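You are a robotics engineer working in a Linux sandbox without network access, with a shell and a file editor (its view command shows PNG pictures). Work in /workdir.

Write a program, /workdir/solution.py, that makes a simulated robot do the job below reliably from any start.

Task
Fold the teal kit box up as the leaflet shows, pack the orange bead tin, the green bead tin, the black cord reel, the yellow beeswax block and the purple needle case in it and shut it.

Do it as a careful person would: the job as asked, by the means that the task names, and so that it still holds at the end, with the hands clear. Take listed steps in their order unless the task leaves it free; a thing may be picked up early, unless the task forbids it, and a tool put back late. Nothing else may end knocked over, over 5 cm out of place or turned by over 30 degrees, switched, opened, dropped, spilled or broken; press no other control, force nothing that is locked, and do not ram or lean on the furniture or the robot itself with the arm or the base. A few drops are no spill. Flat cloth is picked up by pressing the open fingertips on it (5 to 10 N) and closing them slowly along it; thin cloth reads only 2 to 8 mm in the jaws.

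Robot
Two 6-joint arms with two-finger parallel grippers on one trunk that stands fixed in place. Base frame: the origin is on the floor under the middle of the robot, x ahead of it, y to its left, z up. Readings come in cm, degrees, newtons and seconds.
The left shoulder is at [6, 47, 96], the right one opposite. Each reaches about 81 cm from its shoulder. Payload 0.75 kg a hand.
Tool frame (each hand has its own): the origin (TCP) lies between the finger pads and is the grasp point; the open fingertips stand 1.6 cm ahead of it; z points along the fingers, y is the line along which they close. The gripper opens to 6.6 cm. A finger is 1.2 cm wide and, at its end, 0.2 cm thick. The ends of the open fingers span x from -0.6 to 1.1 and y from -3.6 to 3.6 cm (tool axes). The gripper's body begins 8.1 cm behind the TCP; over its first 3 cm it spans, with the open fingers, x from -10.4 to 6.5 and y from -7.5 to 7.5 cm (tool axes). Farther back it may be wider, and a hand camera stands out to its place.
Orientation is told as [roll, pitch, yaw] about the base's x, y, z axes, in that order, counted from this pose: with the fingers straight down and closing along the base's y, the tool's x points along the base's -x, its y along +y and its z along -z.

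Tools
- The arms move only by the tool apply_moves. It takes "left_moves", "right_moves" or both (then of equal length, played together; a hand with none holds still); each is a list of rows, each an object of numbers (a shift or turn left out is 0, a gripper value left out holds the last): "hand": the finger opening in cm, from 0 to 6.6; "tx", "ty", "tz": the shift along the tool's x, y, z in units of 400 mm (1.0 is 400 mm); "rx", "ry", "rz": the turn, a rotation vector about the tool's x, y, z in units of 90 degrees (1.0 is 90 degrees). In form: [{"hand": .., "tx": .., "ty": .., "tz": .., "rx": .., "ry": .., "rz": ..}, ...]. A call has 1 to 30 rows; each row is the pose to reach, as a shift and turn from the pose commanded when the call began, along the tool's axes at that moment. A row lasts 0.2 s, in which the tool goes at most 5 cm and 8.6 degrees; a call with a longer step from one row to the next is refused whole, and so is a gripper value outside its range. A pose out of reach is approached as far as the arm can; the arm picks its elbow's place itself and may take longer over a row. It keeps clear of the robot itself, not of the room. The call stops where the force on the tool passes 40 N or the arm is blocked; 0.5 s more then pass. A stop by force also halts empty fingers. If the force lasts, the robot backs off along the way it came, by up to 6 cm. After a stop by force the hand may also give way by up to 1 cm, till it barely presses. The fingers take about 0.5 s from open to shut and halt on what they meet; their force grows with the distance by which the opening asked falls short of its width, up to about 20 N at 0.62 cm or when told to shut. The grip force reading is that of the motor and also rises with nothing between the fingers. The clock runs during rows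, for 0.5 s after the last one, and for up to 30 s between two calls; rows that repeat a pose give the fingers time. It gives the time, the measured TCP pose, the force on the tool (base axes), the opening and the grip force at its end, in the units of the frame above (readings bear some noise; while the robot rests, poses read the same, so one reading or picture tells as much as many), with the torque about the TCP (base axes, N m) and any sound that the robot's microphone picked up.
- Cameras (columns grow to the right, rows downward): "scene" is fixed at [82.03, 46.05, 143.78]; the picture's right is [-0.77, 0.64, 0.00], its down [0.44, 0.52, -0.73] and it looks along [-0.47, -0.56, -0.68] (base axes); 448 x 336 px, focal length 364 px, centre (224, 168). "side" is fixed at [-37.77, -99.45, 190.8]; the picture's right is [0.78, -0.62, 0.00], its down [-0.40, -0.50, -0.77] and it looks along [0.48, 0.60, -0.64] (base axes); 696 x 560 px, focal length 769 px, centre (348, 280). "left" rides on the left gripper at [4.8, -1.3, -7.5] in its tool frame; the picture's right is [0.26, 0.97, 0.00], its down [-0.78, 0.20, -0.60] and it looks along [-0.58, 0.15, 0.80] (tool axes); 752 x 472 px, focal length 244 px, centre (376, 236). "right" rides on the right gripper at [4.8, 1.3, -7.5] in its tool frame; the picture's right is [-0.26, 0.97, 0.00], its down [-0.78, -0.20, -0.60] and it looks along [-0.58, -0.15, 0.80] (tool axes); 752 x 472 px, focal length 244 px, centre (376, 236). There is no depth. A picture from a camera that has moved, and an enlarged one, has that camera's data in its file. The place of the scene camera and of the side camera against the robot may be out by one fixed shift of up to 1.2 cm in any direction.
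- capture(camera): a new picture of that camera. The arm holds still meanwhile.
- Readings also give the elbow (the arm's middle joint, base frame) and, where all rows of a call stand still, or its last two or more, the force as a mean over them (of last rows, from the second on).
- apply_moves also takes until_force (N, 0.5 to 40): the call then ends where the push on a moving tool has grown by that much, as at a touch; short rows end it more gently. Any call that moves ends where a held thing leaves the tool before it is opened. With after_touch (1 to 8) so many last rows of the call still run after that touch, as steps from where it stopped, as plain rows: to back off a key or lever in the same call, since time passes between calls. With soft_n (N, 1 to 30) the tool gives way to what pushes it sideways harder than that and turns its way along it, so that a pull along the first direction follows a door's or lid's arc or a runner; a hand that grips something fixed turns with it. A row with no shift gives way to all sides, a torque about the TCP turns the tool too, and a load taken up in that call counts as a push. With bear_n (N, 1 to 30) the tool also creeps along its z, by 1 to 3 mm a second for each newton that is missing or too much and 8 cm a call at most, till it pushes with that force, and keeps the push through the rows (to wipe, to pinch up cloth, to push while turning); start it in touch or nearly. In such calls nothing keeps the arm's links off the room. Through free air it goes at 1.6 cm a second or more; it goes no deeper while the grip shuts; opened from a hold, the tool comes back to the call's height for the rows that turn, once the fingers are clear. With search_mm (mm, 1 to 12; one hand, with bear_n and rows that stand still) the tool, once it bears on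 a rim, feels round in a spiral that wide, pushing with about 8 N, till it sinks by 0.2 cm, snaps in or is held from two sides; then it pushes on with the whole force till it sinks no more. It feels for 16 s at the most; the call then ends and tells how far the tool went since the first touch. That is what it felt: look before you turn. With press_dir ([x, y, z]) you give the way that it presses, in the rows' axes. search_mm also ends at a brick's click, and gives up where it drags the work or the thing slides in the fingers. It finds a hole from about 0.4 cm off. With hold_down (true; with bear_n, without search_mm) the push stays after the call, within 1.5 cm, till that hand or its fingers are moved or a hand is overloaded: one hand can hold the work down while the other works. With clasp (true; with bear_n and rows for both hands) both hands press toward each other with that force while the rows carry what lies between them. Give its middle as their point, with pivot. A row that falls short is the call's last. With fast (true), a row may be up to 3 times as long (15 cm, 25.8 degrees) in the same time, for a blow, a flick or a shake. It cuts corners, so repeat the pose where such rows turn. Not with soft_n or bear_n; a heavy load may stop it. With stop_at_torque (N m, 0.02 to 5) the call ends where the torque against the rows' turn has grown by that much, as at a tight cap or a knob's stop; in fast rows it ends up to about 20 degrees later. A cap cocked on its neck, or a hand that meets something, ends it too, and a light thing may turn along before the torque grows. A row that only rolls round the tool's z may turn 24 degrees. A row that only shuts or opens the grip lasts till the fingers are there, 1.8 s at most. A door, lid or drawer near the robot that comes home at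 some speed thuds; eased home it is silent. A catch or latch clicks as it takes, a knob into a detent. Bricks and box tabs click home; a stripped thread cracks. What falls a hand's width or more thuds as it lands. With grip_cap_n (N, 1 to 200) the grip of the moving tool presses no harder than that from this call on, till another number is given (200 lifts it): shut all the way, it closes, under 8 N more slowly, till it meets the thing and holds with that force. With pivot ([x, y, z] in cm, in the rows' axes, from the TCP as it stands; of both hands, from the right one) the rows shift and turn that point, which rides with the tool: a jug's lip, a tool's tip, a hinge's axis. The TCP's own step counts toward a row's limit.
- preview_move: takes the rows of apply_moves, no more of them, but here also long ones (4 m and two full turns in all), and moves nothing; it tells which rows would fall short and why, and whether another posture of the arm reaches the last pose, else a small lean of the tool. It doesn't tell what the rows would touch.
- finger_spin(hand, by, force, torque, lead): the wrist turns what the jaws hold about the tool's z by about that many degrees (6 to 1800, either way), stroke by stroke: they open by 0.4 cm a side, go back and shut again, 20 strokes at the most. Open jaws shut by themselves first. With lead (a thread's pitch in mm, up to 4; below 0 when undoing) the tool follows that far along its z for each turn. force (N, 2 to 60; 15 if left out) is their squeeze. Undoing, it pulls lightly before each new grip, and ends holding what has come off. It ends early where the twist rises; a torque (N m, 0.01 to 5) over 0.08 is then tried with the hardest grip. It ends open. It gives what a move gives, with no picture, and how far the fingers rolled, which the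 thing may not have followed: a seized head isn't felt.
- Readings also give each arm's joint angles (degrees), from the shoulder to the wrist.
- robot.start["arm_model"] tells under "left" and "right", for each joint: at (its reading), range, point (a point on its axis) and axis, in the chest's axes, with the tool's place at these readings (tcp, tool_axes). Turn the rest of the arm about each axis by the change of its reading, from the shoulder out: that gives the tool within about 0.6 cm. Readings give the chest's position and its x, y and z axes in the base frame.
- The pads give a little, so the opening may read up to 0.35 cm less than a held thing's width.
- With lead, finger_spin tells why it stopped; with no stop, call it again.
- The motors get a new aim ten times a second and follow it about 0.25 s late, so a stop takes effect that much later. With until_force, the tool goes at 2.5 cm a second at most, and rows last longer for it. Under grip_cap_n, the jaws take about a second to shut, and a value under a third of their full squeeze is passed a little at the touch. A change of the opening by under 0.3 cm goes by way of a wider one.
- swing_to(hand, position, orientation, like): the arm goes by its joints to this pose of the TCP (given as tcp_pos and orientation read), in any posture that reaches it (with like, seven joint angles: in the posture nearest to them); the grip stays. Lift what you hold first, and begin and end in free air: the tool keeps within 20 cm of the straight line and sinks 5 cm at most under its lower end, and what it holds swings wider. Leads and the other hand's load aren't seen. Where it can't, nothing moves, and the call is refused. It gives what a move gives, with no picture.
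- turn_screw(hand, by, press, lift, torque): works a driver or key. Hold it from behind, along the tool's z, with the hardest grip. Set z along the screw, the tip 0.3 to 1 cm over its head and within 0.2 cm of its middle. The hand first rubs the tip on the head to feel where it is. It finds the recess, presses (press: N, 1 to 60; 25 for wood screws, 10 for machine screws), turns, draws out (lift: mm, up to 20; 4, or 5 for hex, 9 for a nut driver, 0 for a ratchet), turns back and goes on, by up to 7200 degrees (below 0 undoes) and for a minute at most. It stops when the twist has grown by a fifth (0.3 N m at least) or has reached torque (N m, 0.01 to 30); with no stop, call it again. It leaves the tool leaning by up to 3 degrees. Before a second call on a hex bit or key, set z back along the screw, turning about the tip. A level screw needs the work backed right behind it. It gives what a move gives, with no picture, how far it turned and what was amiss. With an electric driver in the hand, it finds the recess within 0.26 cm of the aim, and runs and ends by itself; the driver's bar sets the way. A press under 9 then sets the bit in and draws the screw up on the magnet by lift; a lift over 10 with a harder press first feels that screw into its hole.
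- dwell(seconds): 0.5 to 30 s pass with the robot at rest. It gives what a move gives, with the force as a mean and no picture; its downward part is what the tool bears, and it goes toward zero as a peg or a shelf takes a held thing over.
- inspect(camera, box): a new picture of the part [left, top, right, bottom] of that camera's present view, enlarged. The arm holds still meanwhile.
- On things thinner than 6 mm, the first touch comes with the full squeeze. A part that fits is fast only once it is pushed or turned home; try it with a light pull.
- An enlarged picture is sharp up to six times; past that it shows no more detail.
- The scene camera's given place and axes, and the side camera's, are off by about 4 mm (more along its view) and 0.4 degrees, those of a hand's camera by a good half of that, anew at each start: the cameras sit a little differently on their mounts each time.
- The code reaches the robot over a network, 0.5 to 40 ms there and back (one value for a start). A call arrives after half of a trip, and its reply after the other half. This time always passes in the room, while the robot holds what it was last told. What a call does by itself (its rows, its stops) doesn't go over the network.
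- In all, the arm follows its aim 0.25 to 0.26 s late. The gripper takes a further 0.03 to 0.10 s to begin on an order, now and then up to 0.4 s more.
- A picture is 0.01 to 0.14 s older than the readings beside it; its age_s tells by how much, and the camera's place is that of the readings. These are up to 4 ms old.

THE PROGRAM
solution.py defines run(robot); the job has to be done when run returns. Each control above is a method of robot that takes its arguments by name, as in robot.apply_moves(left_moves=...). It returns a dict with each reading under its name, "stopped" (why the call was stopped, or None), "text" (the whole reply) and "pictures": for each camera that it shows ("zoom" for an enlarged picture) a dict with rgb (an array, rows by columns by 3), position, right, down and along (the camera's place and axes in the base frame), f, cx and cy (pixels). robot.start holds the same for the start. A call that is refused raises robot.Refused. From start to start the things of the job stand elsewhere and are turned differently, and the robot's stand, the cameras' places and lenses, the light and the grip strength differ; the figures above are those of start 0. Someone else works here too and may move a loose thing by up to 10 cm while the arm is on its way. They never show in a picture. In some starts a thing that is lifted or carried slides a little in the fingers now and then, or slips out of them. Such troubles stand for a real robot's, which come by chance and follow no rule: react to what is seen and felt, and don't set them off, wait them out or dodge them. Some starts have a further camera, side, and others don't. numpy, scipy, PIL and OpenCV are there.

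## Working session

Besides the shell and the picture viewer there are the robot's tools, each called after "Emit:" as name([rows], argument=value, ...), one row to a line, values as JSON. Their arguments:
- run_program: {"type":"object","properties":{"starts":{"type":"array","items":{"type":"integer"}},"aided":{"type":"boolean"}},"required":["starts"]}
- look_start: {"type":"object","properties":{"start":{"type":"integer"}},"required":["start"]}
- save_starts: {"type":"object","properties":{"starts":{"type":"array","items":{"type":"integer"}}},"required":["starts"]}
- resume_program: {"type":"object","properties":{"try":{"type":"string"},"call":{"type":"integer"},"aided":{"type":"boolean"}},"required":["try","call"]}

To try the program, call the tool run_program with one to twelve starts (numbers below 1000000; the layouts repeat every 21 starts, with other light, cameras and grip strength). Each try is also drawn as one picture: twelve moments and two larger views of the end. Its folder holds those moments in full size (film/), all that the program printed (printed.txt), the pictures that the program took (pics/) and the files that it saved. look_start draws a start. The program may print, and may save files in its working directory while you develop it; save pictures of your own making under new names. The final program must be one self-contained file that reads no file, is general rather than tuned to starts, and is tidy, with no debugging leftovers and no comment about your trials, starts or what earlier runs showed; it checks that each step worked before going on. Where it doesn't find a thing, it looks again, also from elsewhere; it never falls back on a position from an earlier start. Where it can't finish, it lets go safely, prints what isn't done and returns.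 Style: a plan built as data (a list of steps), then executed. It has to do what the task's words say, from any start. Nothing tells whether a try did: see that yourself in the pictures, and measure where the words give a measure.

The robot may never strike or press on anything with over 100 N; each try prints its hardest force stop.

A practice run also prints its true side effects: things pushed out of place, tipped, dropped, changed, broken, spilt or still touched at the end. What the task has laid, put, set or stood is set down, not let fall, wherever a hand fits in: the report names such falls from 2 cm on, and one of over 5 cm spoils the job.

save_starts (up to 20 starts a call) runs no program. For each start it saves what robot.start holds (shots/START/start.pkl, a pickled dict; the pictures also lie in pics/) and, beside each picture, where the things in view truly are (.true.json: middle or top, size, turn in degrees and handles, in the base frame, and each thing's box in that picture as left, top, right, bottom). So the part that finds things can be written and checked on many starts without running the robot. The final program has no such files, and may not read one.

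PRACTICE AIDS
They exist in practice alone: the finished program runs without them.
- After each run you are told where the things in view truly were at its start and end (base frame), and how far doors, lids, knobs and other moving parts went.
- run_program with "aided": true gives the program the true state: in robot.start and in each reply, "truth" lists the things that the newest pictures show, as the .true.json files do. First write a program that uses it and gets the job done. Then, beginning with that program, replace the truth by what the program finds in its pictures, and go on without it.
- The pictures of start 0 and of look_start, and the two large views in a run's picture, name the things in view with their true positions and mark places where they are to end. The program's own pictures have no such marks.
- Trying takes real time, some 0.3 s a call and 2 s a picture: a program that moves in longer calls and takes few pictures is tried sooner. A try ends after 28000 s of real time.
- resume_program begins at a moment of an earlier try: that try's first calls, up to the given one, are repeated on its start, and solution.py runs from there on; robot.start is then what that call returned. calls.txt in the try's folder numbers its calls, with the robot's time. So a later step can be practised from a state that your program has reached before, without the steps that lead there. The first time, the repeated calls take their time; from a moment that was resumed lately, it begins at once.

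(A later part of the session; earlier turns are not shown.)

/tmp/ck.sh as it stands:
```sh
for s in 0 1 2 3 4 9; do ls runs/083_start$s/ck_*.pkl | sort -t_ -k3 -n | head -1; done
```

```bash
cd /workdir; cat src/e_job.py
```

```text
# ---------------------------------------------------------------- where the box can stand

GRID = np.mgrid[28:59:2, -2:47:2, -180:180:10]
PLACES = GRID.reshape(3, -1).T.astype(float)
PARKS = {'left': Way(np.array([28.0, 48, 108]), FINGERS_DOWN, ZERO),
         'right': Way(np.array([30.0, -46, 108]), FINGERS_DOWN, ZERO)}


def grid_links():
    """Pairs of neighbouring places, and how far the card shifts and turns between them."""
    cells, links = np.indices(GRID.shape[1:]).reshape(3, -1).T, []
    for step in np.mgrid[-1:2, -1:2, -1:2].reshape(3, -1).T[14:]:
        ends = cells + step
        ends[:, 2] %= GRID.shape[3]
        keep = np.flatnonzero(np.all((ends >= 0) & (ends < GRID.shape[1:]), 1))
        links.append((keep, np.ravel_multi_index(ends[keep].T, GRID.shape[1:]), np.tile(step * [2, 2, 2.5], (len(keep), 1))))
    return [np.concatenate(part) for part in zip(*links)]


LINKS = grid_links()


BALANCE, SLUGGISHNESS = np.array([0, 4.5]), 170
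WORKPLACE = np.array([38.0, 12.0])


def handles(box):
    """Ways to take hold of the box at the origin: pinching a raised side, or pressing on the flat card."""
    pinches, spots = [], [BALANCE]
    for side, sign in (('left', -1), ('right', 1)):
        if box[side + ' side'] > 45:
            spot = along_card((2.8, box[side + ' side']), face=0)
            pinches += [Way(on_table(((8.65 + spot[0]) * sign, 1), spot[1]), aim_tool(-UP, X * flip), grip=0) for flip in (1, -1)]
        elif box[side + ' side'] < 8:
            spots += [(10.7 * sign, -8.6), (10.7 * sign, 8.4)]
    return pinches + [Way(on_table(spot, CARD), aim_tool(-UP, Y * flip), grip=0.8)
                      for spot in spots for flip in (1, -1) if len(pinches) < 4]


def trailing(hold):
    """The links that flat card follows when it is dragged by one spot, and so trails behind it."""
    first, _, step = LINKS
    spot, spin = hold.point[:2], np.radians(step[:, 2] * 4)
    lever = spot - BALANCE
    arm = (lever @ [1, 1j]) * np.exp(1j * (np.radians(PLACES[first, 2]) + spin / 2))
    swing = np.imag(np.conj(arm) * (step[:, :2] @ [1, 1j])) + spin * (lever @ spot)
    return abs(swing / (lever @ lever + SLUGGISHNESS) - spin) < 0.035


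# ---------------------------------------------------------------- the job

class Job:
    """What is known about the box, the things and the room, and the moves that all tasks share."""

    def __init__(self, robot):
        self.robot, self.room = robot, Room()
        self.left, self.right = self.arms = Arm(robot, 'left'), Arm(robot, 'right')
        self.left.other, self.right.other = self.right, self.left
        self.box, self.things, self.views, self.maps = None, {}, [], {}
        self.parked, self.stuck = set(), set()
        self.active = self.left

    def note(self, *values):
        pass

    # ------------------------------------------------------------ getting about

    def travel(self, arm, way, alone=True):
        """Goes by the joints to a waypoint in free air, over the lowest arch that clears everything."""
        other = arm.other
        if alone and other.side not in self.parked:
            self.travel(other, PARKS[other.side], alone=False)
            self.parked.add(other.side)
        self.parked.discard(arm.side)
        self.active = arm
        first, last, routes = arm.joints, inverse(arm.side, way.tcp, way.rot)[0], []
        for before, after in ((0, 0), (0, 7), (7, 0), (7, 7), (0, 16), (16, 0), (16, 16), (28, 28)):
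            corners = [first, first - np.radians(before) * np.eye(6)[1], last - np.radians(after) * np.eye(6)[1], last]
            poses = [forward(arm.side, q)[:2] for q in densify(corners, 0.16)]
            room = self.room.clearance(arm.side, *map(np.array, zip(*poses)), self.box)
            spare = min(0, room.min() - min(2, room[0], room[-1]) + 0.3)
            routes.append((spare, [corners[i] for i, lift in ((1, before), (2, after)) if lift]))
            if spare == 0:
                break
        for q in max(routes, key=lambda route: route[0])[1]:
            arm.swing(Way(*forward(arm.side, q)[:2], ZERO))
        arm.swing(way._replace(grip=None, force=ZERO))

    def let_go(self):
        """Opens both hands where they are and draws them back clear of the box."""
        top = self.box.points(EDGES)[:, 2].max() - TABLE if self.box else 0
        for arm in self.arms[::-1]:
            for _ in range(2 * (arm.side not in self.parked)):
                try:
                    arm.rise(0)
                    arm.move(arm.way.shifted(-5 * arm.way.rot[:, 2]))
                    arm.rise(max(12, top + 4))
                    break
                except Trouble:
                    continue

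    # ------------------------------------------------------------ looking

    def shoot(self, arm, points=None):
        if arm.width < WIDE - 0.2:
            arm.move(arm.way.opened(WIDE), hold=1)
        if points is None:
            return View(self.robot.capture(camera=arm.side)['pictures'][arm.side], arm)
        return View(self.robot.inspect(camera=arm.side, box=zoom_box(arm, points))['pictures']['zoom'], arm)

    def visit(self, lookouts, score):
        """Goes to the best lookout that the arm finds a way to."""
        for _ in range(4):
            best = score.argmax()
            try:
                self.travel(lookouts.arm, lookouts.way(best))
                return best
            except Trouble:
                score = score - 9 * (norm(lookouts.joints - lookouts.joints[best], axis=1) < 0.5)
        raise Trouble(f'the {lookouts.arm.side} hand gets to no place to look from')

    def scan(self, arm, area, views, count):
        """Adds pictures until each point of an area has been seen twice from nearby, or for `count` times."""
        spots = area[np.linspace(0, len(area) - 1, 9).astype(int)]
        lookouts = Lookouts(arm, self.room, self.box, spots, (32, 42), (0, 22))
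        sees = lookouts.sees(area) & (norm(area - lookouts.eyes[:, None], axis=2) < 48)
        for _ in range(count):
            seen = sum((np.isfinite(view.colours(area[None])[0, :, 0]) & (norm(area - view.eye, axis=1) < 48)
                        for view in views), np.zeros(len(area)))
            gain = sees @ np.clip(2 - seen, 0, 2) ** 2 / len(area)
            if gain.max() < 0.04:
                break
            self.visit(lookouts, gain - 0.02 * lookouts.effort)
            views.append(self.shoot(arm))

    @staticmethod
    def match_blank(guesses, view):
        """The best fit of the flat blank to one picture whose camera may be well off."""
        fits = []
        for guess in guesses:
            box = refine(guess, [view], guess.state, FLAT_DOUBT, (2.5, 1.6, 0.8, 0.4, 0.2, 0.15), wobble=LOOSE_CAMERA)[0]
            found, due = agreement(box, [view])
            fits.append((found.sum() - 0.4 * due.sum(), found.sum() / max(due.sum(), 60), box, view.match(box, 0.15)))
            view.wobble = np.zeros(6)
            view.pose_camera()
        return max(fits, key=lambda fit: fit[0])[1:]

    def find_blank(self):
        """Finds the flat blank, from high above the table."""
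        area = grid_points((22, -10), (11, 15), 4, 0).reshape(-1, 3)
        lookouts = Lookouts(self.left, self.room, None, [on_table((43, y)) for y in (6, 16, 26)], (48,), (0, 15, 25))
        score = lookouts.sees(area).mean(1) - 0.1 * lookouts.effort
        for _ in range(5):
            used = self.visit(lookouts, score)
            view, scene = self.shoot(self.left), View(self.robot.capture(camera='scene')['pictures']['scene'])
            guesses = search(Box([42, 18] + [0] * (STATE - 2)), [view, scene], 20)
            share, box, match = self.match_blank([fine for guess in guesses for fine in search(guess, [view], 4, 0)], view)
            if share > 0.65:
                return box, match
            score -= 0.5 * (norm(lookouts.joints - lookouts.joints[used], axis=1) < 1)
        raise Trouble("the flat box isn't to be seen")

    def calibrate(self):
        """Learns the arms' zero errors and the cameras' seats from varied pictures of the blank."""
        self.box, first = self.find_blank()
        matches, points = [first], self.box.points(EDGES[::12])
        spots = [self.box.at(x, y) for x, y in ((0, 5), (-9, -6), (9, -6), (-8, 17), (8, 17))]
        for arm, distances, slants in ((self.left, (22, 30), (0, 20, 35)), (self.right, (24, 32, 42), (0, 20, 35, 50))):
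            lookouts = Lookouts(arm, self.room, self.box, spots, distances, slants)
            worth = lookouts.sees(points).mean(1) / norm(lookouts.eyes - points.mean(0), axis=1)
            novelty, chosen = np.full(len(worth), 2.0), []
            for _ in range(7):
                chosen.append((worth * novelty).argmax())
                novelty = np.minimum(novelty, norm((lookouts.joints - lookouts.joints[chosen[-1]]) * [2, 2, 2, 1.3, 1.6, 0.6], axis=1))
            for i in sorted(chosen, key=lambda i: -lookouts.joints[i, 5] * np.sign(arm.joints[5])):
                self.visit(lookouts, -norm(lookouts.joints - lookouts.joints[i], axis=1))
                view = self.shoot(arm)
                share, _, match = self.match_blank(search(self.box, [view], 8, 10), view)
                matches += [match] * int(share > 0.6)
            if sum(match.view.arm is arm for match in matches) < 3:
                raise Trouble(f"the {arm.side} hand's camera doesn't make out the box")
        for scale in (3, 1, 0.3, 0.08):
            self.box = adjust(self.box, matches, self.box.state, FLAT_DOUBT, scale, arms=self.arms)[0]
        for arm in self.arms:
            arm.take_stock()
        self.views = [match.view for match in matches]

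    def survey(self):
        """Calibrates, maps the table and finds the five things."""
        self.calibrate()
        self.scan(self.right, grid_points((25, -26), (11, 11), 4, 0).reshape(-1, 3), self.views, 4)
        self.scan(self.left, grid_points((28, 18), (12, 10), 4, 0).reshape(-1, 3), self.views, 2)
        self.room.chart(self.views, self.box)
        self.spot(THINGS, self.views)
        for thing in THINGS:
            if thing not in self.things:
                self.seek(thing)
        self.rightmost = min(place[1] for place in self.things.values())

    def spot(self, things, views):
        """Notes where these things show in the pictures, and tells whether all of them did."""
        top = TopView(views, MAP_POINTS + UP * 1.9, self.room.bare(self.box))
        allowed = (self.room.to_clutter > 1.5) & (MAP_POINTS[..., 0] > 20) & (MAP_POINTS[..., 1] > -32)
        spots = {thing: spot_thing(thing, top, allowed) for thing in things}
        for thing, spot in spots.items():
            if spot is not None:
                like = top.like(thing) * (norm(top.points[..., :2] - spot, axis=2) < thing.radius + 0.3)
                offsets = (top.points[..., :2] - spot) @ [1, 1j]
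                self.things[thing] = np.array([*spot, np.degrees(np.angle(np.sum(like * offsets ** 2))) / 2])
        return all(spot is not None for spot in spots.values())

    def seek(self, thing):
        """Looks for a thing round where it was last seen, then all over the table."""
        middles = [self.things[thing][:2]] * (thing in self.things) + [(42, -10), (42, 12), (42, 32), (38, 52)]
        for middle in middles:
            views = []
            area = grid_points(np.subtract(middle, 16), (9, 9), 4, 0).reshape(-1, 3)
            self.scan(self.left if middle[1] > 5 else self.right, area[(area[:, 0] > 22) & (area[:, 0] < 66)], views, 3)
            if views and self.spot([thing], views):
                return
        raise Trouble(f"the {thing.name} isn't to be found")

    def look(self, expected=None):
        """Fits the model to new pictures; the creases that were worked on may be far from what is expected."""
        expected = expected or {}
        prior = self.box.folded(expected)
        for _ in range(3):
            if self.look_near(prior, list(expected)):
                return
            views = [self.views[-1], View(self.robot.capture(camera='scene')['pictures']['scene'])]
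            guesses = [fine for guess in search(prior, views, 24, count=4) for fine in search(guess, views[:1], 4, 10, 1)]
            fits = [fit_box(guess, views[:1], self.doubt(guess, list(expected)))[0] for guess in guesses]
            prior = prior.moved(max(fits, key=lambda fit: merit(fit, views[:1])).place)
        raise Trouble("the box can't be made out")

    @staticmethod
    def doubt(box, worked, bent=3):
        """How far each part of the state may be off."""
        doubt = {name: bent if box[name] > 20 else 3 if abs(box[name]) > 0.5 or bent > 3 else 0.05 for name in NAMES[1:]}
        doubt.update({name: (40, 9)[name == 'inner wall'] for name in worked})
        if box['front wall'] > UPRIGHT:
            doubt.update({'wall top': 1, 'inner wall': 1})
        return np.array([3, 3, 10, *doubt.values()], float)

    def look_near(self, prior, worked):
        """Takes pictures of where the box should be until the model fits them; False if it never does."""
        moved = CARRIED[EDGE_PANEL][:, [NAMES.index(name) for name in worked]].any(1)
        outline, focus = prior.points(EDGES[::10]), prior.points(EDGES[moved | ~moved.any()][::4])
        lookouts = Lookouts(self.left, self.room, prior, [outline.mean(0), (outline.mean(0) + focus.mean(0)) / 2], (30, 37), (0, 17, 32))
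        score = (lookouts.sees(outline).mean(1) + lookouts.sees(focus).mean(1) - 0.07 * lookouts.effort
                 - 0.006 * norm(lookouts.eyes - focus.mean(0), axis=1) - 0.5 * lookouts.sights[:, 2])
        self.views = []
        for count in range(4):
            used = self.visit(lookouts, score)
            score -= 0.6 * (lookouts.sights @ lookouts.sights[used] > cos(26))
            self.views = self.views[-2:] + [self.shoot(self.left, outline if count < 2 else None)]
            fits = [fit_box(prior, self.views, self.doubt(prior, worked))]
            if fits[0][2] < 0.8:
                fits += [fit_box(guess, self.views, self.doubt(prior, worked, (3, 9)[count > 1]))
                         for start in [prior] + [self.box] * (count > 0) for guess in search(start, self.views, 12, 30, 1)]
            box, spread, share = max(fits, key=lambda fit: merit(fit[0], self.views))
            self.note('look', count, share, spread[[SLOT[name] for name in worked]])
            if share > 0.8 - 0.07 * count and all(spread[SLOT[name]] < 1.2 + 2 * count for name in worked if name in SEEN_WELL):
                self.update(box.folded(LOCKED) if box['front wall'] > UPRIGHT else box)
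                return True
        return False

    def update(self, box):
        """Takes a new state of the box; what is packed goes along with it."""
        for thing in filter(self.inside, self.things):
            self.things[thing][:2] = box.at(*(on_table(self.things[thing]) - self.box.origin) @ self.box.axes)[:2]
        self.box = box

    # ------------------------------------------------------------ moving the box
< truncated lines 277-294 >
...items()), np.zeros(len(places)))

    def fitness(self, task, box, places):
        """The leeway that a task has at each place of the box, for each of its choices."""
        box = box.moved(ZERO)
        return np.array([np.min([self.room.leeway_at(side, ways, places) for side, ways in task.course(box, choice).items()]
                                + [np.full(len(places), 9.0)], 0) for choice in task.choices])

    def workspace(self, task):
        """The card, the hands' low parts in a task and what else it needs free, for the box at the origin."""
        box = self.box.moved(ZERO)
        hands = [way.tcp + WHOLE_HAND @ way.rot.T for ways in task.course(box, task.choices[0]).values() for way in ways]
        return np.concatenate([box.points(FACES), task.KEEP_FREE, *[hand[hand[:, 2] < TABLE + 3] for hand in hands]])

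    def ready(self, task):
        here = self.box.place[None]
        return (self.fitness(task, self.box, here).max() > 0.3 and self.room.gap_at(self.box, here)[0] > -1.5
                and self.crowding(self.workspace(task), here)[0] < 40)

    def choose_route(self, tasks):
        """The cheapest way to a place that suits the next tasks: its first hold and stretch, and all its places."""
        box, count = self.box, len(PLACES)
        gap = self.room.gap_at(box, PLACES)
        toll = (1 + 25 * np.clip(1.5 - gap, 0, 9) + 1.5 * self.crowding(box.moved(ZERO).points(FACES), PLACES)
                + 9 * np.clip(self.rightmost + 4 - PLACES[:, 1], 0, 9))
        holds, links, starts = [(arm, hold) for arm in self.arms for hold in handles(box)], [], []
        here = norm(wrap(PLACES - box.place) * [1, 1, 0.25], axis=1)
        for k, (arm, hold) in enumerate(holds):
            held = self.room.leeway_at(arm.side, [hold, hold.shifted(UP * 6)], np.vstack([PLACES, box.place])) > 0.6
            usable = held[LINKS[0]] & held[LINKS[1]] & (trailing(hold) if hold.grip else True)
            first, last, step = (part[usable] for part in LINKS)
            length = norm(step * [1, 1, 2 if hold.grip else 1], axis=1) * (1 + (arm is self.right))
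            links.append((first + k * count, last + k * count, length * (toll[first] + toll[last]) / 4))
            cells = np.flatnonzero(held[:-1])
            links.append((cells + k * count, cells + len(holds) * count, np.full(len(cells), 22.0)))
            if held[-1] and here[cells].min() < 4:
                starts.append(k * count + cells[here[cells].argmin()])
        if not starts:
            raise Trouble('the box is out of reach')
        first, last, cost = (np.concatenate(part) for part in zip(*links))
        graph = sparse.csr_matrix((cost, (first, last)), shape=(count * (len(holds) + 1),) * 2)
        costs, sources, _ = csgraph.dijkstra(graph, False, starts, return_predecessors=True, min_only=True)
        worth, still = np.zeros(count), np.ones(count, bool)
        for i, task in enumerate(tasks[:7]):
            if task not in self.maps:
                self.maps[task] = np.minimum(self.fitness(task, box, PLACES).max(0), self.room.gap_at(box, PLACES) + 0.5)
            still &= self.maps[task] > (1.2 if i else 0.8)
            worth += still * (22 + 3 * np.minimum(self.maps[task], 3)) * bool(task.course(box, 1))
            box = box.folded(task.outcome)
        worth += (14 * np.minimum(self.maps[tasks[0]], 3) - 1e4 * (self.maps[tasks[0]] <= 0.8) - 3 * toll
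                  - 18 * self.crowding(self.workspace(tasks[0]), PLACES))
        totals = costs - np.tile(worth, len(holds) + 1)
        nodes = [totals.argmin()]
        if totals[nodes[0]] > 5e3:
            raise Trouble(f'there is no room to work on the {tasks[0].name}')
        while sources[nodes[0]] >= 0:
            nodes.insert(0, sources[nodes[0]])
        self.note('route', PLACES[nodes[-1] % count], self.maps[tasks[0]][nodes[-1] % count], costs[nodes[-1]], len({node // count for node in nodes}))
        holds_used, cells = np.divmod(nodes, count)
        return *holds[holds_used[0]], PLACES[cells[np.cumprod(holds_used == holds_used[0]) > 0]], PLACES[cells]

    def slide(self, arm, hold, places):
        """Slides the box through places."""
        first = hold.placed(self.box.place)
        path = [hold.placed(place) for place in places[min(1, len(places) - 1):]]
        self.travel(arm, first.shifted(UP * 7))
        if hold.grip:
            arm.settle(first.shifted(UP * 1.2), within=0.3, tries=1)
            arm.move(first, step=0.5)
            arm.bear(first, press=7, hold=3)
            arm.bear(*path, press=7, hold=3)
            self.note('dragged', hold.point[:2], places[-1], path[-1].point - arm.where().point)
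            arm.bear(path[-1].shifted((path[-1].point - arm.where().point) * [1, 1, 0]), press=7, hold=3)
            arm.way = arm.where()
        else:
            arm.move(first.shifted(UP * 4).opened(4.5), first.opened(4.5), hold=1)
            arm.move(first, hold=2)
            if arm.width < 0.08:
                return arm.rise(9)
            arm.move(*[way.shifted(UP * 0.15) for way in [first] + path], angle=7)
            arm.move(path[-1], hold=1)
            arm.move(path[-1].opened(4.5), hold=1)
        arm.rise(9)
        self.update(self.box.moved(places[-1]))

    def clear_away(self, task, places):
        """Puts aside what is in the way of the box at these places and of the task at the last; tells if anything was."""
        card, workspace = self.box.moved(ZERO).points(FACES), self.workspace(task)
        uses = [(card, place) for place in places[2:]] + [(workspace, places[-1])]
        blocking = {thing: None for points, place in uses for thing, gap in self.gaps(points, place[None]).items() if gap < 0.9}
        taken = np.concatenate([points @ turn(UP * place[2]).T + place * [1, 1, 0] for points, place in [(card, self.box.place)] + uses])
        for thing in blocking:
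            if thing in self.stuck:
                raise Trouble(f"the {thing.name} is in the box's way")
            spots = self.free_spots(thing, taken)
            spots[:, 3] += 0.5 * abs(norm(spots[:, :2] - WORKPLACE, axis=1) - task.ASIDE)
            self.note('aside', thing.name, len(spots))
            if not self.transfer(thing, spots, 0):
                self.stuck.add(thing)
        return bool(blocking)

    def make_ready(self, tasks):
        """Brings the box to a place where the first task can be done, and tells how to do it there."""
        task, self.stuck = tasks[0], set()
        for _ in range(14):
            if not self.ready(task):
                arm, hold, stretch, route = self.choose_route(tasks)
                if not self.clear_away(task, route):
                    self.slide(arm, hold, stretch)
                    self.stuck = set()
            elif not self.clear_away(task, self.box.place[None]):
                return task.choices[self.fitness(task, self.box, self.box.place[None]).argmax()]
            self.look()
        raise Trouble(f"the box doesn't get to a place for the {task.name}")

    # ------------------------------------------------------------ moving the things

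    def free_spots(self, thing, taken):
        """Places on the table for a thing, as rows of x, y, direction and cost."""
        spots = grid_points((29, self.rightmost), (13, int((66 - self.rightmost) / 2.5)), 2.5, 0).reshape(-1, 3)
        others = np.array([on_table(place) for other, place in self.things.items() if other is not thing])
        room = np.minimum.reduce([distance_to(spots, taken) - 1, distance_to(spots, others) - 1.5,
                                  lookup(self.room.to_clutter, spots) - 1]) - thing.radius
        return np.array([(x, y, angle, -min(spare, 4)) for (x, y, _), spare in zip(spots, room) if spare > 1.5
                         for angle in range(0, 360, 45)]).reshape(-1, 4)

    def grasps(self, thing, arm):
        """Ways to grasp the thing where it lies, for the thing at the origin, each with its cost."""
        place = self.things[thing]
        others = [(on_table(spot), other.radius * 0.9) for other, spot in self.things.items() if other is not thing]
        card, options = self.box.points(FACES), []
        low_card = card[card[:, 2] < TABLE + 6]
        for closing in range(0, 360, 15 if thing.length == thing.width else 90):
            across = thing.width if closing % 180 else thing.length
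            opening = min(WIDE, across + 2)
            tips = on_table(place) + np.outer([1, -1], level(place[2] + closing)) * (opening / 2 + 0.4)
            room = min(distance_to(tips, low_card).min() - 0.5, *[norm(tips - at, axis=1).min() - radius for at, radius in others])
            for lean in (0, -12, 12, -24, 24, -35, 35):
                way = Way(on_table(ZERO, 0.55 + 0.6 * abs(sin(lean))), turn(level(closing) * lean) @ aim_tool(-UP, level(closing)), grip=opening)
                spare = self.room.leeway_at(arm.side, [way, way.shifted(UP * 7)], place[None])[0]
                if spare > 0.4:
                    options.append((abs(lean) / 8 + 4 * (across > thing.width) - min(spare, 2.5) - 3 * min(room, 1.5), closing, way))
        return options

    def choose_transfer(self, thing, targets, floor):
        """The arm, the grasp and the target for the cheapest way of moving a thing to one of the targets."""
        options, place, card = [], self.things[thing], self.box.points(EDGES)
        for arm in self.arms:
            grasps = sorted(self.grasps(thing, arm), key=lambda option: option[0])
            for cost, closing, way in grasps[:None if floor else 12]:
                places = targets[:, :3] - UP * (closing + 90 if thing.length == thing.width else 0)
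                spare = self.room.leeway_at(arm.side, [way, way.shifted(UP * 6)], places)
                costs = cost + targets[:, 3] - np.minimum(spare, 2.5) + abs(wrap(places[:, 2] - place[2])) / 120
                if not (floor and closing % 180 == 0 and thing.length != thing.width):
                    options += [(costs[i] + (arm is self.right), arm, way, places[i]) for i in np.argsort(costs) if spare[i] > 0.4][:6]
        for _, arm, way, target in sorted(options, key=lambda option: option[0])[:150]:
            for height, above, beside in [(5.4, 0.45, 0.3)] if floor else [(3.0, 1.2, 1.5), (6.2, 1.2, 1.5)]:
                ends = [way.shifted(UP * height).placed(spot) for spot in (place, target)]
                path = between(*ends, 1.5, 20)
                room = self.room.clearance(arm.side, np.array([w.tcp for w in path]), np.array([w.rot for w in path]), self.box, 0)
                high = np.vstack([card[card[:, 2] > TABLE + height - above], ZERO])
                if room.min() > -0.1 and distance_to(np.array([w.point for w in path]), high).min() > thing.radius + beside:
                    return arm, way, target, height
        return None

    def transfer(self, thing, targets, floor):
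        """Moves a thing to the best of some targets; False if no hand can get it to any of them."""
        for count in range(5):
            choice = self.choose_transfer(thing, targets, floor) if len(targets) else None
            if not choice:
                return False
            arm, way, target, height = choice
            before = self.things[thing]
            self.travel(arm, way.placed(before).shifted(UP * 7))
            view = self.shoot(arm)
            seen = measure_thing(thing, view, before[:2], self.room.bare(self.box))
            self.note('measured', arm.side, before, seen, target)
            if seen is None:
                in_view = self.spot([thing], [view])
                if not in_view:
                    self.seek(thing)
                if not (in_view and count):
                    continue
                seen = self.things[thing]
            seen[2] = before[2] + wrap(seen[2] - before[2], 90) * (thing.length != thing.width)
            self.things[thing] = seen
            if norm(seen[:2] - before[:2]) < 1.5 and abs(seen[2] - before[2]) < 20:
                break
        else:
            raise Trouble(f"the {thing.name} can't be made out")
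        self.carry(arm, thing, way.placed(self.things[thing]), way.placed(target).shifted(UP * floor), height - floor)
        self.things[thing] = target.copy()
        return True

    def carry(self, arm, thing, pick, put, height):
        """Picks a thing up, carries it low and sets it down."""
        arm.settle(pick.shifted(UP * 2.6), within=0.15)
        arm.move(pick, step=1, hold=1)
        arm.move(pick.opened(0), hold=3, grip_cap_n=12)
        width, above = arm.width, put.shifted(UP * height).opened(0)
        for way in (None, pick._replace(point=np.append(pick.point[:2], above.point[2]), grip=0), above):
            if way:
                arm.move(way, step=2.2)
            self.note('carry', arm.width)
            if not thing.width - 0.5 < arm.width < thing.length + 0.3:
                raise Trouble(f"the {thing.name} isn't in the hand")
        arm.settle(above, within=0.15)
        arm.move(put.opened(0), step=1, hold=2)
        arm.move(put.opened(width + 0.9), hold=2, grip_cap_n=200)
        arm.move(put.shifted(UP * 6).opened(None))
        arm.rise(10)

    # ------------------------------------------------------------ carrying out the plan

    def attempt(self, tasks):
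        """One go at the first of the tasks, and a look at what came of it."""
        task = tasks[0]
        try:
            choice = self.make_ready(tasks)
            expected = task.attempt(self, choice) or {}
        except Trouble as trouble:
            print(f'{task.name}: {trouble}')
            self.let_go()
            expected = {}
        self.look({name: expected.get(name, self.box[name]) for name in task.outcome})
        if isinstance(task, Pack) and not self.spot([task.thing], self.views):
            self.seek(task.thing)

    def carry_out(self, tasks, later):
        """Works on a step's tasks, the handiest first, until all are done."""
        tries = {task: task.tries for task in tasks}
        while pending := [task for task in tasks if not task.done(self)]:
            pending.sort(key=lambda task: (tries[task] == task.tries, not self.ready(task)))
            if not tries[pending[0]]:
                raise Trouble(f"the {pending[0].name} doesn't stay as it should")
            tries[pending[0]] -= 1
            self.attempt(pending + later)


FLAT_DOUBT = np.array([20, 20, 30] + [0.01] * (STATE - 3))
LOOSE_CAMERA = np.array([2, 2, 2, 0.06, 0.06, 0.06])
SEEN_WELL = [name for name in NAMES if name not in ('wall top', 'inner wall', 'flap')]


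def run(robot):
    job, plan = Job(robot), make_plan()
    try:
        job.survey()
        while plan:
            job.carry_out(plan[0][1], [task for _, tasks in plan[1:] for task in tasks])
            plan.pop(0)
    except Trouble as trouble:
        print(f'Stopped, because {trouble}. Not done: ' + '; '.join(text for text, _ in plan) + '.')
        job.let_go()
```

```bash
cd /workdir; cat dev/smoke.py; cat dev/harness.py; cat dev/extra.py; cat mk.py
```

```text
"""smoke.py ck.pkl... : kinematic mock, every task succeeds"""
import sys,glob,pickle,zlib,time,traceback
exec(''.join(open(f).read() for f in sorted(glob.glob('/workdir/src/*.py'))))
START=pickle.load(open('/workdir/shots/0/start.pkl','rb'))
def _b(x,y,z): return np.mgrid[x[0]:x[1]:7j,y[0]:y[1]:11j,z[0]:z[1]:7j].reshape(3,-1).T
HP=np.concatenate([_b((-2.7,1.9),(-7.6,7.6),(-9.9,-7.1)),_b((1.9,6.6),(-3.3,3.3),(-10,-6.8)),_b((-11.9,-2.7),(-2.7,2.7),(-13.6,-9.2)),_b((-4.3,2.5),(-3.5,3.5),(-23,-9.9)),_b((-1,1),(-4,4),(-7,1.6))])
class Mock:
    class Refused(Exception): pass
    def __init__(s):
        s.start=START; s.rep={k:v for k,v in START.items() if k!='pictures'}; s.rep['stopped']=None; s.n=0; s.t=0; s.held=0.2
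        s.pose={h:(np.array(START[h+'_tcp_pos']),Rotation.from_euler('xyz',START[h+'_orientation'],degrees=True).as_matrix()@FINGERS_DOWN) for h in SHOULDER}
    def out(s):
        s.n+=1
        for h,(p,R) in s.pose.items(): s.rep[h+'_tcp_pos']=p.tolist(); s.rep[h+'_orientation']=Rotation.from_matrix(R@FINGERS_DOWN).as_euler('xyz',degrees=True).tolist()
        return dict(s.rep)
    def swing_to(s,hand,position,orientation,like):
        s.pose[hand]=np.array(position),Rotation.from_euler('xyz',orientation,degrees=True).as_matrix()@FINGERS_DOWN; s.t+=2; return s.out()
    def dwell(s,seconds): s.t+=seconds; return s.out()
    def apply_moves(s,**k):
        for h in SHOULDER:
            rows=k.get(h+'_moves')
            if rows:
                assert len(rows)<=30; p,R=s.pose[h]; s.t+=.5+.2*len(rows)
                for r in rows:
                    assert np.isfinite(list(r.values())).all()
                    s.pose[h]=p+R@[r['tx'],r['ty'],r['tz']]*40,R@turn(np.array([r['rx'],r['ry'],r['rz']])*90)
                    if 'hand' in r: s.rep[h+'_gripper_width']=r['hand'] or (6 if k.get('bear_n') else s.held); s.rep[h+'_gripper_force']=10; s.rep['heard']='click'
                    room=J.room.leeway(h,*s.pose[h])[0]
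                    if isinstance(J.cur,SteadiedTask):
                        a,b=[p_+HP@R_.T for p_,R_ in s.pose.values()]; d=KDTree(a).query(b)[0].min(); GAP[J.cur.name]=round(min(GAP.get(J.cur.name,99),float(d)),1)
                    if room<WORST.get(J.cur.name,(9,))[0]: WORST[J.cur.name]=(round(float(room),1),h)
        return s.out()
def look(s,expected=None,arm=None):
    s.box=s.box.folded({**(expected or {})}); s.robot.t+=4
    lo=Lookouts(s.left,s.room,s.box,[s.box.origin],(30,37),(0,17,32)); s.visit(lo,-lo.effort-lo.sights[:,2]); s.left.move(s.left.way.opened(WIDE))
Job.look=look; Job.shoot=lambda s,a,p=None:None; Job.spot=lambda s,t,v:True
measure_thing=lambda thing,view,near,bare:(setattr(J.robot,'held',thing.width),J.things[thing].copy())[1]
def note(s,*v):
    if v[0] in('route','aside'): OUT.append(' '.join(str(np.round(x,1)) if not isinstance(x,str) else x for x in v))
Job.note=note
_att=Job.attempt
def att(s,tasks):
    s.cur=tasks[0]; s.robot.held=.9 if isinstance(s.cur,RollOver) else .2; _att(s,tasks); OUT.append(tasks[0].name)
Job.attempt=att
for f in sys.argv[1:]:
    c=pickle.load(open(f,'rb')); WORST={}; GAP={}; OUT=[]; J=job=Job(Mock()); plan=make_plan(); t0=time.time()
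    job.box=Box(c['box']); job.things={t:c['things'][t.name] for t in THINGS}; job.rightmost=c['rightmost']
    m=np.unpackbits(np.frombuffer(zlib.decompress(c['clutter']),np.uint8))[:MAP_SHAPE[0]*MAP_SHAPE[1]].reshape(MAP_SHAPE)>0
    job.room.to_clutter=ndimage.distance_transform_edt(~m)*MAP_CELL; job.room.far_edge=np.tile(c['edge'].astype(float),(MAP_SHAPE[0],1)); job.room.table=c['table'].astype(float)
    del plan[:max(0,len(plan)-c['step'])]
    try:
        while plan: job.carry_out(plan[0][1],[t for _,ts in plan[1:] for t in ts]); plan.pop(0)
    except Exception: OUT.append(traceback.format_exc()[-600:])
    print(f,np.round(c['box'][:3]),'|'.join(OUT),{k:v for k,v in WORST.items() if v[0]<0},GAP,'calls',job.robot.n,'t %.0f cpu %.0f'%(job.robot.t,time.time()-t0),'\n')


# ---- development harness
import time as _time, pickle as _pickle, base64 as _b64, traceback as _tb, zlib as _zlib
SHORT=dict(zip(NAMES[1:],'FW WT IW BW LID FL LS LF LB LW RS RF RB RW'.split()))
def _f(v):
    if isinstance(v,np.ndarray): return str(np.round(v,2).tolist()).replace(' ','')
    return '%.2f'%v if isinstance(v,(float,np.floating)) else str(v)
class Spy:
    def __init__(s,r): s.r,s.start,s.Refused,s.n,s.T,s.t,s.pics=r,r.start,r.Refused,CALL0[0],{},r.start.get('time',0),0; s.eat(r.start)
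    def eat(s,rep):
        s.t=rep.get('time',s.t)
        for t in rep.get('truth',[]): s.T[t['name'].replace('teal kit box ','').replace('lid wing','wing').replace('lid flap','flap')]=t
    def __getattr__(s,name):
        def f(**k):
            s.n+=1; rep=getattr(s.r,name)(**k); s.eat(rep)
            if rep.get('stopped'): LOG.append('  STOP '+rep['stopped'][:130])
            if rep.get('heard'): LOG.append('  heard '+str(rep['heard']))
            return rep
        return f
LOG=[]; CALL0=[0]
def _true(spy,names=None):
    T=spy.T
    if 'teal kit box' not in T: return ''
    b=T['teal kit box']; return ' '.join('%s%.0f'%(v,T[k]['now']) for k,v in SHORT.items() if k in T and (k in names if names else abs(T[k]['now'])>1))+' @%.1f,%.1f,%.0f t%.0f'%(*b['centre'][:2],b['yaw'],b['tilt'])
def _note(s,*v):
    a=s.active; names=list(getattr(s,'cur',Task).outcome)
    if names and names[0] in('wall top','front wall'): names=['front wall','wall top','inner wall']
    if names and names[0] in('back wall',): names=['back wall','lid','flap']
    LOG.append('  %d %s w%.2f g%.0f F%.0f/%.0f | %s'%(s.robot.n,' '.join(map(_f,v)),a.width,a.squeeze,a.reply[a.side+'_contact_force'][2],a.reply[('left','right')[a.side=='left']+'_contact_force'][2],_true(s.robot,names or ['x'])))
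    open('log.txt','w').write('\n'.join(LOG))
Job.note=_note
def _state(job,plan):
    return dict(err=[a.errors for a in job.arms],box=job.box.state,things={t.name:p for t,p in job.things.items()},parked=job.parked,rightmost=job.rightmost,
        clutter=_zlib.compress(np.packbits(job.room.to_clutter==0).tobytes()),edge=job.room.far_edge[0].astype(np.float16),table=job.room.table.astype(np.float16),step=len(plan),mount=[a.mount for a in job.arms],sent=[tuple(a.sent) for a in job.arms])
def _restore(job,plan,c):
    for a,e,m,sent in zip(job.arms,c['err'],c['mount'],c['sent']): a.errors=e; a.mount=m; a.take_stock(); a.sent=Way(*sent)
    job.box=Box(c['box']); job.things={t:c['things'][t.name] for t in THINGS}; job.parked=c['parked']; job.rightmost=c['rightmost']
    m=np.unpackbits(np.frombuffer(_zlib.decompress(c['clutter']),np.uint8))[:MAP_SHAPE[0]*MAP_SHAPE[1]].reshape(MAP_SHAPE)>0
    job.room.to_clutter=ndimage.distance_transform_edt(~m)*MAP_CELL; job.room.far_edge=np.tile(c['edge'].astype(float),(MAP_SHAPE[0],1)); job.room.table=c['table'].astype(float)
    del plan[:len(plan)-c['step']]
_attempt=Job.attempt
def _att(job,tasks):
    job.cur=tasks[0]; LOG.append('# %s call %d t=%.0f'%(tasks[0].name,job.robot.n,job.robot.t))
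    open('ck_%d.pkl'%job.robot.n,'wb').write(_pickle.dumps(_state(job,job.plan)))
    try: _attempt(job,tasks)
    finally:
        LOG.append('= est '+' '.join('%s%.0f'%(v,job.box[k]) for k,v in SHORT.items() if abs(job.box[k])>1)+' @%.1f,%.1f,%.0f'%tuple(job.box.place)); LOG.append('= tru '+_true(job.robot))
        SUM.append(SHORT.get(tasks[0].name,tasks[0].name.split()[0])+('%.0f'%job.box[tasks[0].name] if tasks[0].name in SHORT else '+' if tasks[0].done(job) else '-')); job.note('end')
    if _time.time()-T0>LIMIT: raise Trouble('dev time limit')
Job.attempt=_att
SUM=[]; T0=_time.time()
def print(*a): LOG.append('! '+' '.join(map(str,a))[:300]); SUM.append('!')
def run(robot):
    import builtins
    CK=None
    if robot.start.get('time',0)>5:
        CALL0[0],CK=CKS[min(CKS,key=lambda T:abs(T-robot.start['time']))]
        c=_pickle.loads(_b64.b64decode(CK)); robot.start['pictures']={s:dict(position=ZERO,right=X,down=Y,along=UP) for s in SHOULDER}
    job,plan=Job(Spy(robot)),make_plan(); job.plan=plan
    try:
        if CK: _restore(job,plan,c)
        else:
            job.survey(); T=job.robot.T
            LOG.append('survey '+_f(job.box.place)+' '+_true(job.robot)+' '+' '.join(_f(p[:2]-T[t.name]['centre'][:2]) for t,p in job.things.items() if t.name in T))
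            cv2.imwrite('map.png',(np.exp(TopView(job.views,MAP_POINTS,job.room.bare(job.box)).light)*120*(1+0*MAP_POINTS[...,0])+100*(job.room.to_clutter==0))[::-1,::-1].clip(0,255).astype(np.uint8))
        while plan and len(make_plan())-len(plan)<STOP:
            job.carry_out(plan[0][1],[t for _,ts in plan[1:] for t in ts]); plan.pop(0)
        open('ck_%d.pkl'%job.robot.n,'wb').write(_pickle.dumps(_state(job,plan))); LOG.append('# fin call %d t=%.0f'%(job.robot.n,job.robot.t))
    except Trouble as e: LOG.append('TROUBLE %s'%e); SUM.append('TROUBLE %s'%str(e)[:80]); job.let_go()
    except Exception: LOG.append(_tb.format_exc()); SUM.append('CRASH '+_tb.format_exc()[-200:])
    open('log.txt','w').write('\n'.join(LOG))
    builtins.print(*SUM,'| calls',job.robot.n,'t %.0f real %.0f cpu %.0f'%(job.robot.t,_time.time()-T0,_time.process_time()))
_co=Job.carry_out
def _co2(job,tasks,later):
    if isinstance(tasks[0],RaiseBack) and getattr(job,'bad',0): raise Trouble('front not locked')
    try: _co(job,tasks,later)
    except Trouble as e:
        if not isinstance(tasks[0],(RollOver,Pack)): raise
        LOG.append('TROUBLE %s'%e); SUM.append('FAIL'); job.bad=isinstance(tasks[0],RollOver)
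Job.carry_out=_co2
#!/usr/bin/env python3
"""mk.py final | mk.py STOP [LIMIT] [try:ck ...]"""
import sys,glob,base64,py_compile,os,time,re
os.chdir('/workdir'); s=''.join(open(f).read() for f in sorted(glob.glob('src/*.py')))
if sys.argv[1]!='final':
    a=sys.argv[1:]; cks={}
    for item in a[2:]:
        t,n=item.split(':'); log=open(f'runs/{t}/log.txt').read()
        T=float(re.search(rf'^# .* call {n} t=(\d+)',log,re.M)[1])
        calls=[l.split() for l in open(f'runs/{t}/calls.txt') if l[0].isdigit()]
        c=[int(c[0]) for c in calls if abs(float(c[1])-T)<1.2 and c[3] in('inspect','capture')]
        cks[T]=(c[-1],base64.b64encode(open(f'runs/{t}/ck_{n}.pkl','rb').read()).decode()); print(t,'call',c[-1])
    s+=f'\nSTOP={a[0]}\nLIMIT={a[1] if len(a)>1 else 3000}\nCKS={cks!r}\n'+open('dev/harness.py').read()
    if os.path.exists('dev/extra.py'): s+=open('dev/extra.py').read()
open('solution.py','w').write(s); py_compile.compile('solution.py',doraise=True); print(time.strftime('%H:%M'),len(s.splitlines()))
```

```bash
cd /workdir; sed -e 's/^def note(s,\*v):/def note(s,*v):\n    if isinstance(s.cur,Shut): OUT.append("[%s %s]"%(v[0],GAP.pop("lid",None)))/' dev/smoke.py > dev/smoke2.py; timeout 550 python3 dev/smoke2.py $(bash /tmp/ck.sh | head -2) | sed 's/.*needle case//'
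```

```text
|orange bead tin|green bead tin|black cord reel|black cord reel|[hold 46.8]|[hold 46.8]|[hold 46.5]|[over 6.1]|[bend 5.9]|[bend 6.5]|[bend 6.5]|[bend 6.1]|[bend 5.9]|[bend 5.6]|[lead 2.4]|[lead 0.6]|[lead 0.0]|[lead 0.0]|[home 0.0]|[home 0.1]|[home 0.3]|[pressed 0.5]|lid {} {'inner wall': 1.8, 'back wall': 2.1, 'lid': 1.2} calls 659 t 1281 cpu 15 

|orange bead tin|green bead tin|black cord reel|black cord reel|[hold 48.6]|[hold 48.7]|[hold 48.4]|[over 6.1]|[bend 5.9]|[bend 6.5]|[bend 6.5]|[bend 6.2]|[bend 5.9]|[bend 5.6]|[lead 2.4]|[lead 0.6]|[lead 0.0]|[lead 0.0]|[home 0.0]|[home 0.1]|[home 0.3]|[pressed 0.5]|lid {} {'inner wall': 1.8, 'back wall': 2.1, 'lid': 1.3} calls 667 t 1306 cpu 18 
```

```bash
cd /workdir; cat src/c_room.py
```

```text
# ---------------------------------------------------------------- seeing the table and the things

class Thing(NamedTuple):
    """Its hue and vividness are the angle and length of its tint; the slot is its place in the box."""
    name: str
    length: float
    width: float
    height: float
    hue: tuple
    vivid: tuple
    slot: tuple

    @property
    def radius(self):
        return self.length / 2 if self.length == self.width else np.hypot(self.length, self.width) / 2


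THINGS = [Thing('yellow beeswax block', 4.0, 2.8, 1.8, (-79, 12), (0.45, 3), (-3.7, -2.0, 0)),
          Thing('purple needle case', 5.8, 2.0, 1.7, (66, 20), (0.25, 3), (3.0, -2.0, 0)),
          Thing('orange bead tin', 3.7, 3.7, 2.0, (-22, 20), (0.3, 3), (-4.1, 2.2, 90)),
          Thing('green bead tin', 3.7, 3.7, 2.0, (-153, 14), (0.3, 3), (4.1, 2.2, 90)),
          Thing('black cord reel', 3.0, 3.0, 2.2, (-50, 15), (0.13, 0.4), (0, 2.5, 0))]


def grid_points(corner, shape, cell, height):
    xs, ys = np.mgrid[:shape[0], :shape[1]] * cell
    return np.dstack([xs + corner[0], ys + corner[1], np.full(shape, TABLE + height)])


class TopView:
    """Pictures merged into one from straight above, in colours relative to the bare table's."""

    def __init__(self, views, points, bare):
        layers = [np.full(points.shape, np.nan)]
        for view in views:
            table = view.colours(bare[None])[0]
            if np.isfinite(table[:, 0]).sum() > 15:
                layers.append(np.log(view.colours(points) / np.nanmedian(table, 0)))
        count = np.isfinite(layers).sum(0)
        logs = np.nan_to_num(np.take_along_axis(np.sort(layers, 0), count[None] // 2, 0)[0])
        tint = logs[..., 0] - logs[..., 1] + 1j * (logs[..., 2] - logs[..., 1])
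        self.points, self.seen = points, count[..., 0] > 0
        self.hue, self.vivid, self.light = np.degrees(np.angle(tint)), abs(tint), logs.max(2)
        self.teal = (abs(wrap(self.hue - 168)) < 16) & (self.vivid > 0.1)
        self.odd = (self.vivid > 0.11) | (self.light < -0.7)

    def like(self, thing):
        in_range = (self.vivid > thing.vivid[0]) & (self.vivid < thing.vivid[1]) & (self.light > -0.9)
        return np.exp(-0.5 * (wrap(self.hue - thing.hue[0]) / thing.hue[1]) ** 2) * in_range


def disc(outer, inner=-1.0):
    size = int(outer)
    distance = np.hypot(*np.mgrid[-size:size + 1, -size:size + 1])
    kernel = (distance <= outer) & (distance > inner)
    return kernel / kernel.sum()


def spot_thing(thing, top, allowed):
    """Where a patch of the thing's colour and size stands alone, if anywhere."""
    cell = top.points[1, 0, 0] - top.points[0, 0, 0]
    like, ring = top.like(thing), disc((thing.radius + 1.3) / cell, (thing.radius + 0.5) / cell)
    score = cv2.filter2D(like, -1, disc(thing.width * 0.42 / cell))
    score = allowed * (score - cv2.filter2D(like + 0.7 * (top.odd & ~top.teal), -1, ring))
    if score.max() < 0.22:
        return None
    best = ndimage.label(score > 0.85 * score.max())[0]
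    return top.points[best == best.flat[score.argmax()]].mean(0)[:2]


def measure_thing(thing, view, near, bare):
    """A thing's middle and the direction of its length, from its outline in a close picture."""
    top = TopView([view], grid_points(near - 6, (120, 120), 0.1, thing.height / 2), bare)
    distance = norm(top.points[..., :2] - near, axis=2)
    solid = ndimage.binary_fill_holes(top.odd & ~top.teal & (distance < thing.radius + 1.5))
    labels = ndimage.label(ndimage.binary_opening(solid, disc(4) > 0))[0]
    votes = np.bincount(labels.ravel(), (distance < thing.width / 2).ravel())[1:]
    if not votes.any():
        return None
    blob = labels == votes.argmax() + 1
    middle, sides, angle = cv2.minAreaRect(top.points[blob][:, :2].astype(np.float32))
    fits = all(-0.6 < seen - true < 2.0 for seen, true in zip(sorted(sides), (thing.width, thing.length)))
    if not fits or not top.seen[ndimage.binary_dilation(blob, iterations=2)].all():
        return None
    if max(THINGS, key=lambda other: top.like(other)[blob].sum()) is not thing:
        return None
    return np.array([*middle, angle + 90 * (sides[1] > sides[0])])


# ---------------------------------------------------------------- the room

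def block(xs, ys, zs):
    return [(x, y, z) for x in xs for y in ys for z in zs]


HAND_BODY = np.array(block((-2.7, 1.9), (-7.6, 7.6), (-7.1, -9.9)) + block((6.6,), (-3.3, 3.3), (-6.8,))
                     + block((-11.9,), (-2.7, 2.7), (-9.2, -13.6)) + block((-4.3, 2.5), (0,), (-16, -23)))
WHOLE_HAND = np.concatenate([HAND_BODY, block((0,), (-3.4, 0, 3.4), (TIP, -1)) + block((0,), (-5.5, 0, 5.5), (-4, -7))
                             + block((-9, -6, 4), (-2.7, 2.7), (-8,))])
TABLE_EDGE, PLATFORM_EDGE, PLATFORM_TOP, MAST_FRONT = 24.5, 20.3, 83.3, 13.0
LEAFLET_SLOPE, CLUTTER_HEIGHT = 0.3, 9.0
MAP_CORNER, MAP_CELL, MAP_SHAPE = np.array([10.0, -40.0]), 0.25, (300, 440)
MAP_POINTS = grid_points(MAP_CORNER, MAP_SHAPE, MAP_CELL, 0)


def lookup(image, points):
    cells = ((points[..., :2] - MAP_CORNER) / MAP_CELL + 0.5).astype(int)
    return image[np.clip(cells[..., 0], 0, MAP_SHAPE[0] - 1), np.clip(cells[..., 1], 0, MAP_SHAPE[1] - 1)]


def distance_to(points, others):
    return KDTree(others[:, :2]).query(points[..., :2])[0]


class Room:
    """What stands in the way of the hands and of the box."""

    def __init__(self):
        self.to_clutter, self.far_edge = np.full(MAP_SHAPE, 50.0), np.full(MAP_SHAPE, 63.0)
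        self.table = None

    def chart(self, views, box):
        """Maps the bare table and whatever large stands on it behind the box and to its left."""
        x, y = MAP_POINTS[..., 0], MAP_POINTS[..., 1]
        to_box = distance_to(MAP_POINTS, box.points(FACES))
        top = TopView(views, MAP_POINTS, MAP_POINTS[(to_box > 2.5) & (to_box < 5.5) & (x > 25)][::9])
        white = (top.vivid > 0.06) & (abs(top.hue - 105) < 50) & (x > 60)
        odd = (top.odd | white | ~top.seen) & (to_box > 1.8)
        labels = ndimage.label(ndimage.binary_closing(odd & ((x > 63) | (x > 28) & (y > 22)), iterations=2))[0]
        clutter = (np.bincount(labels.ravel()) * MAP_CELL ** 2 > 45)[labels] & (labels > 0)
        self.to_clutter = ndimage.distance_transform_edt(~clutter) * MAP_CELL
        edge = np.where(clutter & (x > 60), x, 76).min(0)
        self.far_edge = np.tile(ndimage.minimum_filter1d(edge, int(10 / MAP_CELL)), (MAP_SHAPE[0], 1))
        self.table = MAP_POINTS[~odd & (x > 25) & (x < 62) & (y > -24) & (self.to_clutter > 2)][::23]

    def bare(self, box):
        """Points of the table that the box doesn't cover."""
        return self.table[distance_to(self.table, box.points(FACES)) > 4]

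    def leeway(self, side, tcp, rot):
        """How much room (about in cm) the arm has to spare in these poses, and its joint angles."""
        q, stretch = inverse(side, tcp, rot)
        body = tcp[..., None, :] + HAND_BODY @ np.swapaxes(rot, -1, -2)
        x, height = body[..., 0], body[..., 2] - TABLE
        room = np.minimum.reduce([np.maximum(x - PLATFORM_EDGE, body[..., 2] - PLATFORM_TOP), x - MAST_FRONT,
                                  lookup(self.far_edge, body) + LEAFLET_SLOPE * height - x,
                                  np.maximum(lookup(self.to_clutter, body) - 1, height - CLUTTER_HEIGHT)]).min(-1)
        joints = np.degrees(np.minimum(q - JOINT_LOW, JOINT_HIGH - q)).min(-1) / 5
        on_top = np.maximum(tcp[..., 0] - TABLE_EDGE, tcp[..., 2] - TABLE - 3)
        return np.minimum.reduce([room, joints, on_top, 58.8 - stretch, stretch - 25]), q

    def leeway_at(self, side, ways, places):
        """The least leeway along waypoints that belong to something at the origin, at each place of it."""
        axes, origins = turn(places[:, 2:] * UP), places * [1, 1, 0]
        least, joints = np.full(len(places), 9.0), np.full((len(places), 6), np.nan)
        for way in ways:
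            i = np.flatnonzero(least > -2)
            if len(i):
                room, q = self.leeway(side, origins[i] + axes[i] @ way.tcp, axes[i] @ way.rot)
                least[i] = np.minimum(least[i], np.where((abs(q - joints[i]) > 2.6).any(1), -9, room))
                joints[i] = q
        return least

    def clearance(self, side, tcps, rots, box, floor=3.0):
        """The leeway in each pose of a way through free air, over the table's things and the box."""
        room, q = self.leeway(side, tcps, rots)
        hand = tcps[:, None] + WHOLE_HAND @ np.swapaxes(rots, -1, -2)
        height = hand[..., 2] - TABLE
        room = np.minimum(room, height.min(1) - floor)
        room = np.minimum(room, np.maximum(lookup(self.to_clutter, hand) - 0.5, height - CLUTTER_HEIGHT).min(1))
        if box:
            room = np.minimum(room, KDTree(box.points(FACES)).query(hand)[0].min(1) - 1.2)
        return np.where(abs(np.diff(q, axis=0, prepend=q[:1])).max(1) > 2.6, -9, room)

    def gap_at(self, box, places):
        """How far the card stays from the clutter and the robot with the box at each place."""
        outline = box.moved(ZERO).points(EDGES[::11])
        points = outline @ np.swapaxes(turn(places[:, 2:] * UP), 1, 2) + (places * [1, 1, 0])[:, None]
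        nearest = np.where(outline[:, 2] > TABLE + 2, PLATFORM_EDGE + 1, MAST_FRONT + 1)
        return np.minimum(lookup(self.to_clutter, points), points[..., 0] - nearest).min(1)


# ---------------------------------------------------------------- looking

BEST_PIXEL = np.array([376.0, 120.0])
HAND_PICTURE = np.array([752, 472])


def clear_of_fingers(side, local):
    """Which points, given in a hand camera's axes, that camera can see."""
    clear = np.zeros(HAND_PICTURE[::-1], np.uint8)
    clear[8:-8, 8:-8] = 1
    cv2.fillPoly(clear, [np.int32(o * HAND_LENS[0] + HAND_LENS[1]) for o in finger_outlines(side)], 0)
    pixels = HAND_LENS[1] + HAND_LENS[0] * local[..., :2] / np.maximum(local[..., 2:], 0.1)
    pixels = np.clip(pixels, 0, HAND_PICTURE - 1).astype(int)
    return clear[pixels[..., 1], pixels[..., 0]] > 0


def zoom_box(arm, points):
    """The part of a hand camera's picture that just holds these points."""
    way = arm.where(ZERO)
    local = (points - way.point - way.rot @ arm.mount[0]) @ way.rot @ arm.mount[1]
    pixels = np.clip(HAND_LENS[1] + HAND_LENS[0] * local[:, :2] / np.maximum(local[:, 2:], 0.1), 0, HAND_PICTURE)
    half = HAND_PICTURE * np.clip(((np.ptp(pixels, axis=0) + 50) / HAND_PICTURE).max(), 0.35, 0.99) / 2
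    middle = np.clip((pixels.min(0) + pixels.max(0)) / 2, half, HAND_PICTURE - half)
    return [int(value) for value in (*(middle - half), *(middle + half))]


class Lookouts:
    """Poses from which a hand's camera is aimed at one of some spots, with room to spare."""

    def __init__(self, arm, room, box, spots, distances, slants):
        self.arm = arm
        ray = arm.mount[1] @ [*(BEST_PIXEL - HAND_LENS[1]) / HAND_LENS[0], 1]
        upright = aim_tool(-UP, Y) @ aim_tool(ray, Y).T
        tilts = turn([slant * level(way) for slant in slants for way in range(0, 360, 45 if slant else 360)])
        rots = (tilts[:, None] @ turn(np.arange(0, 360, 30)[:, None] * UP) @ upright).reshape(-1, 3, 3)
        sights = rots @ ray / norm(ray)
        eyes = np.concatenate([spot - distance * sights for spot in spots for distance in distances])
        rots, sights = (np.concatenate([a] * len(spots) * len(distances)) for a in (rots, sights))
        tcps = eyes - rots @ arm.mount[0]
        spare, joints = room.leeway(arm.side, tcps, rots)
        hand = tcps[:, None] + WHOLE_HAND @ np.swapaxes(rots, -1, -2)
        good = (spare > 2) & (hand[..., 2].min(1) > TABLE + 9)
        if box:
            good &= KDTree(box.points(FACES)).query(hand)[0].min(1) > 4
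        if not good.any():
            raise Trouble(f'the {arm.side} hand has no place to look from')
        self.eyes, self.rots, self.sights, self.tcps, self.joints = (a[good] for a in (eyes, rots, sights, tcps, joints))

    def sees(self, points):
        """Which of the points each pose has in view."""
        return clear_of_fingers(self.arm.side, (points - self.eyes[:, None]) @ (self.rots @ self.arm.mount[1]))

    @property
    def effort(self):
        return abs(self.joints - self.arm.joints).max(1)

    def way(self, i):
        return Way(self.tcps[i], self.rots[i], ZERO)
```

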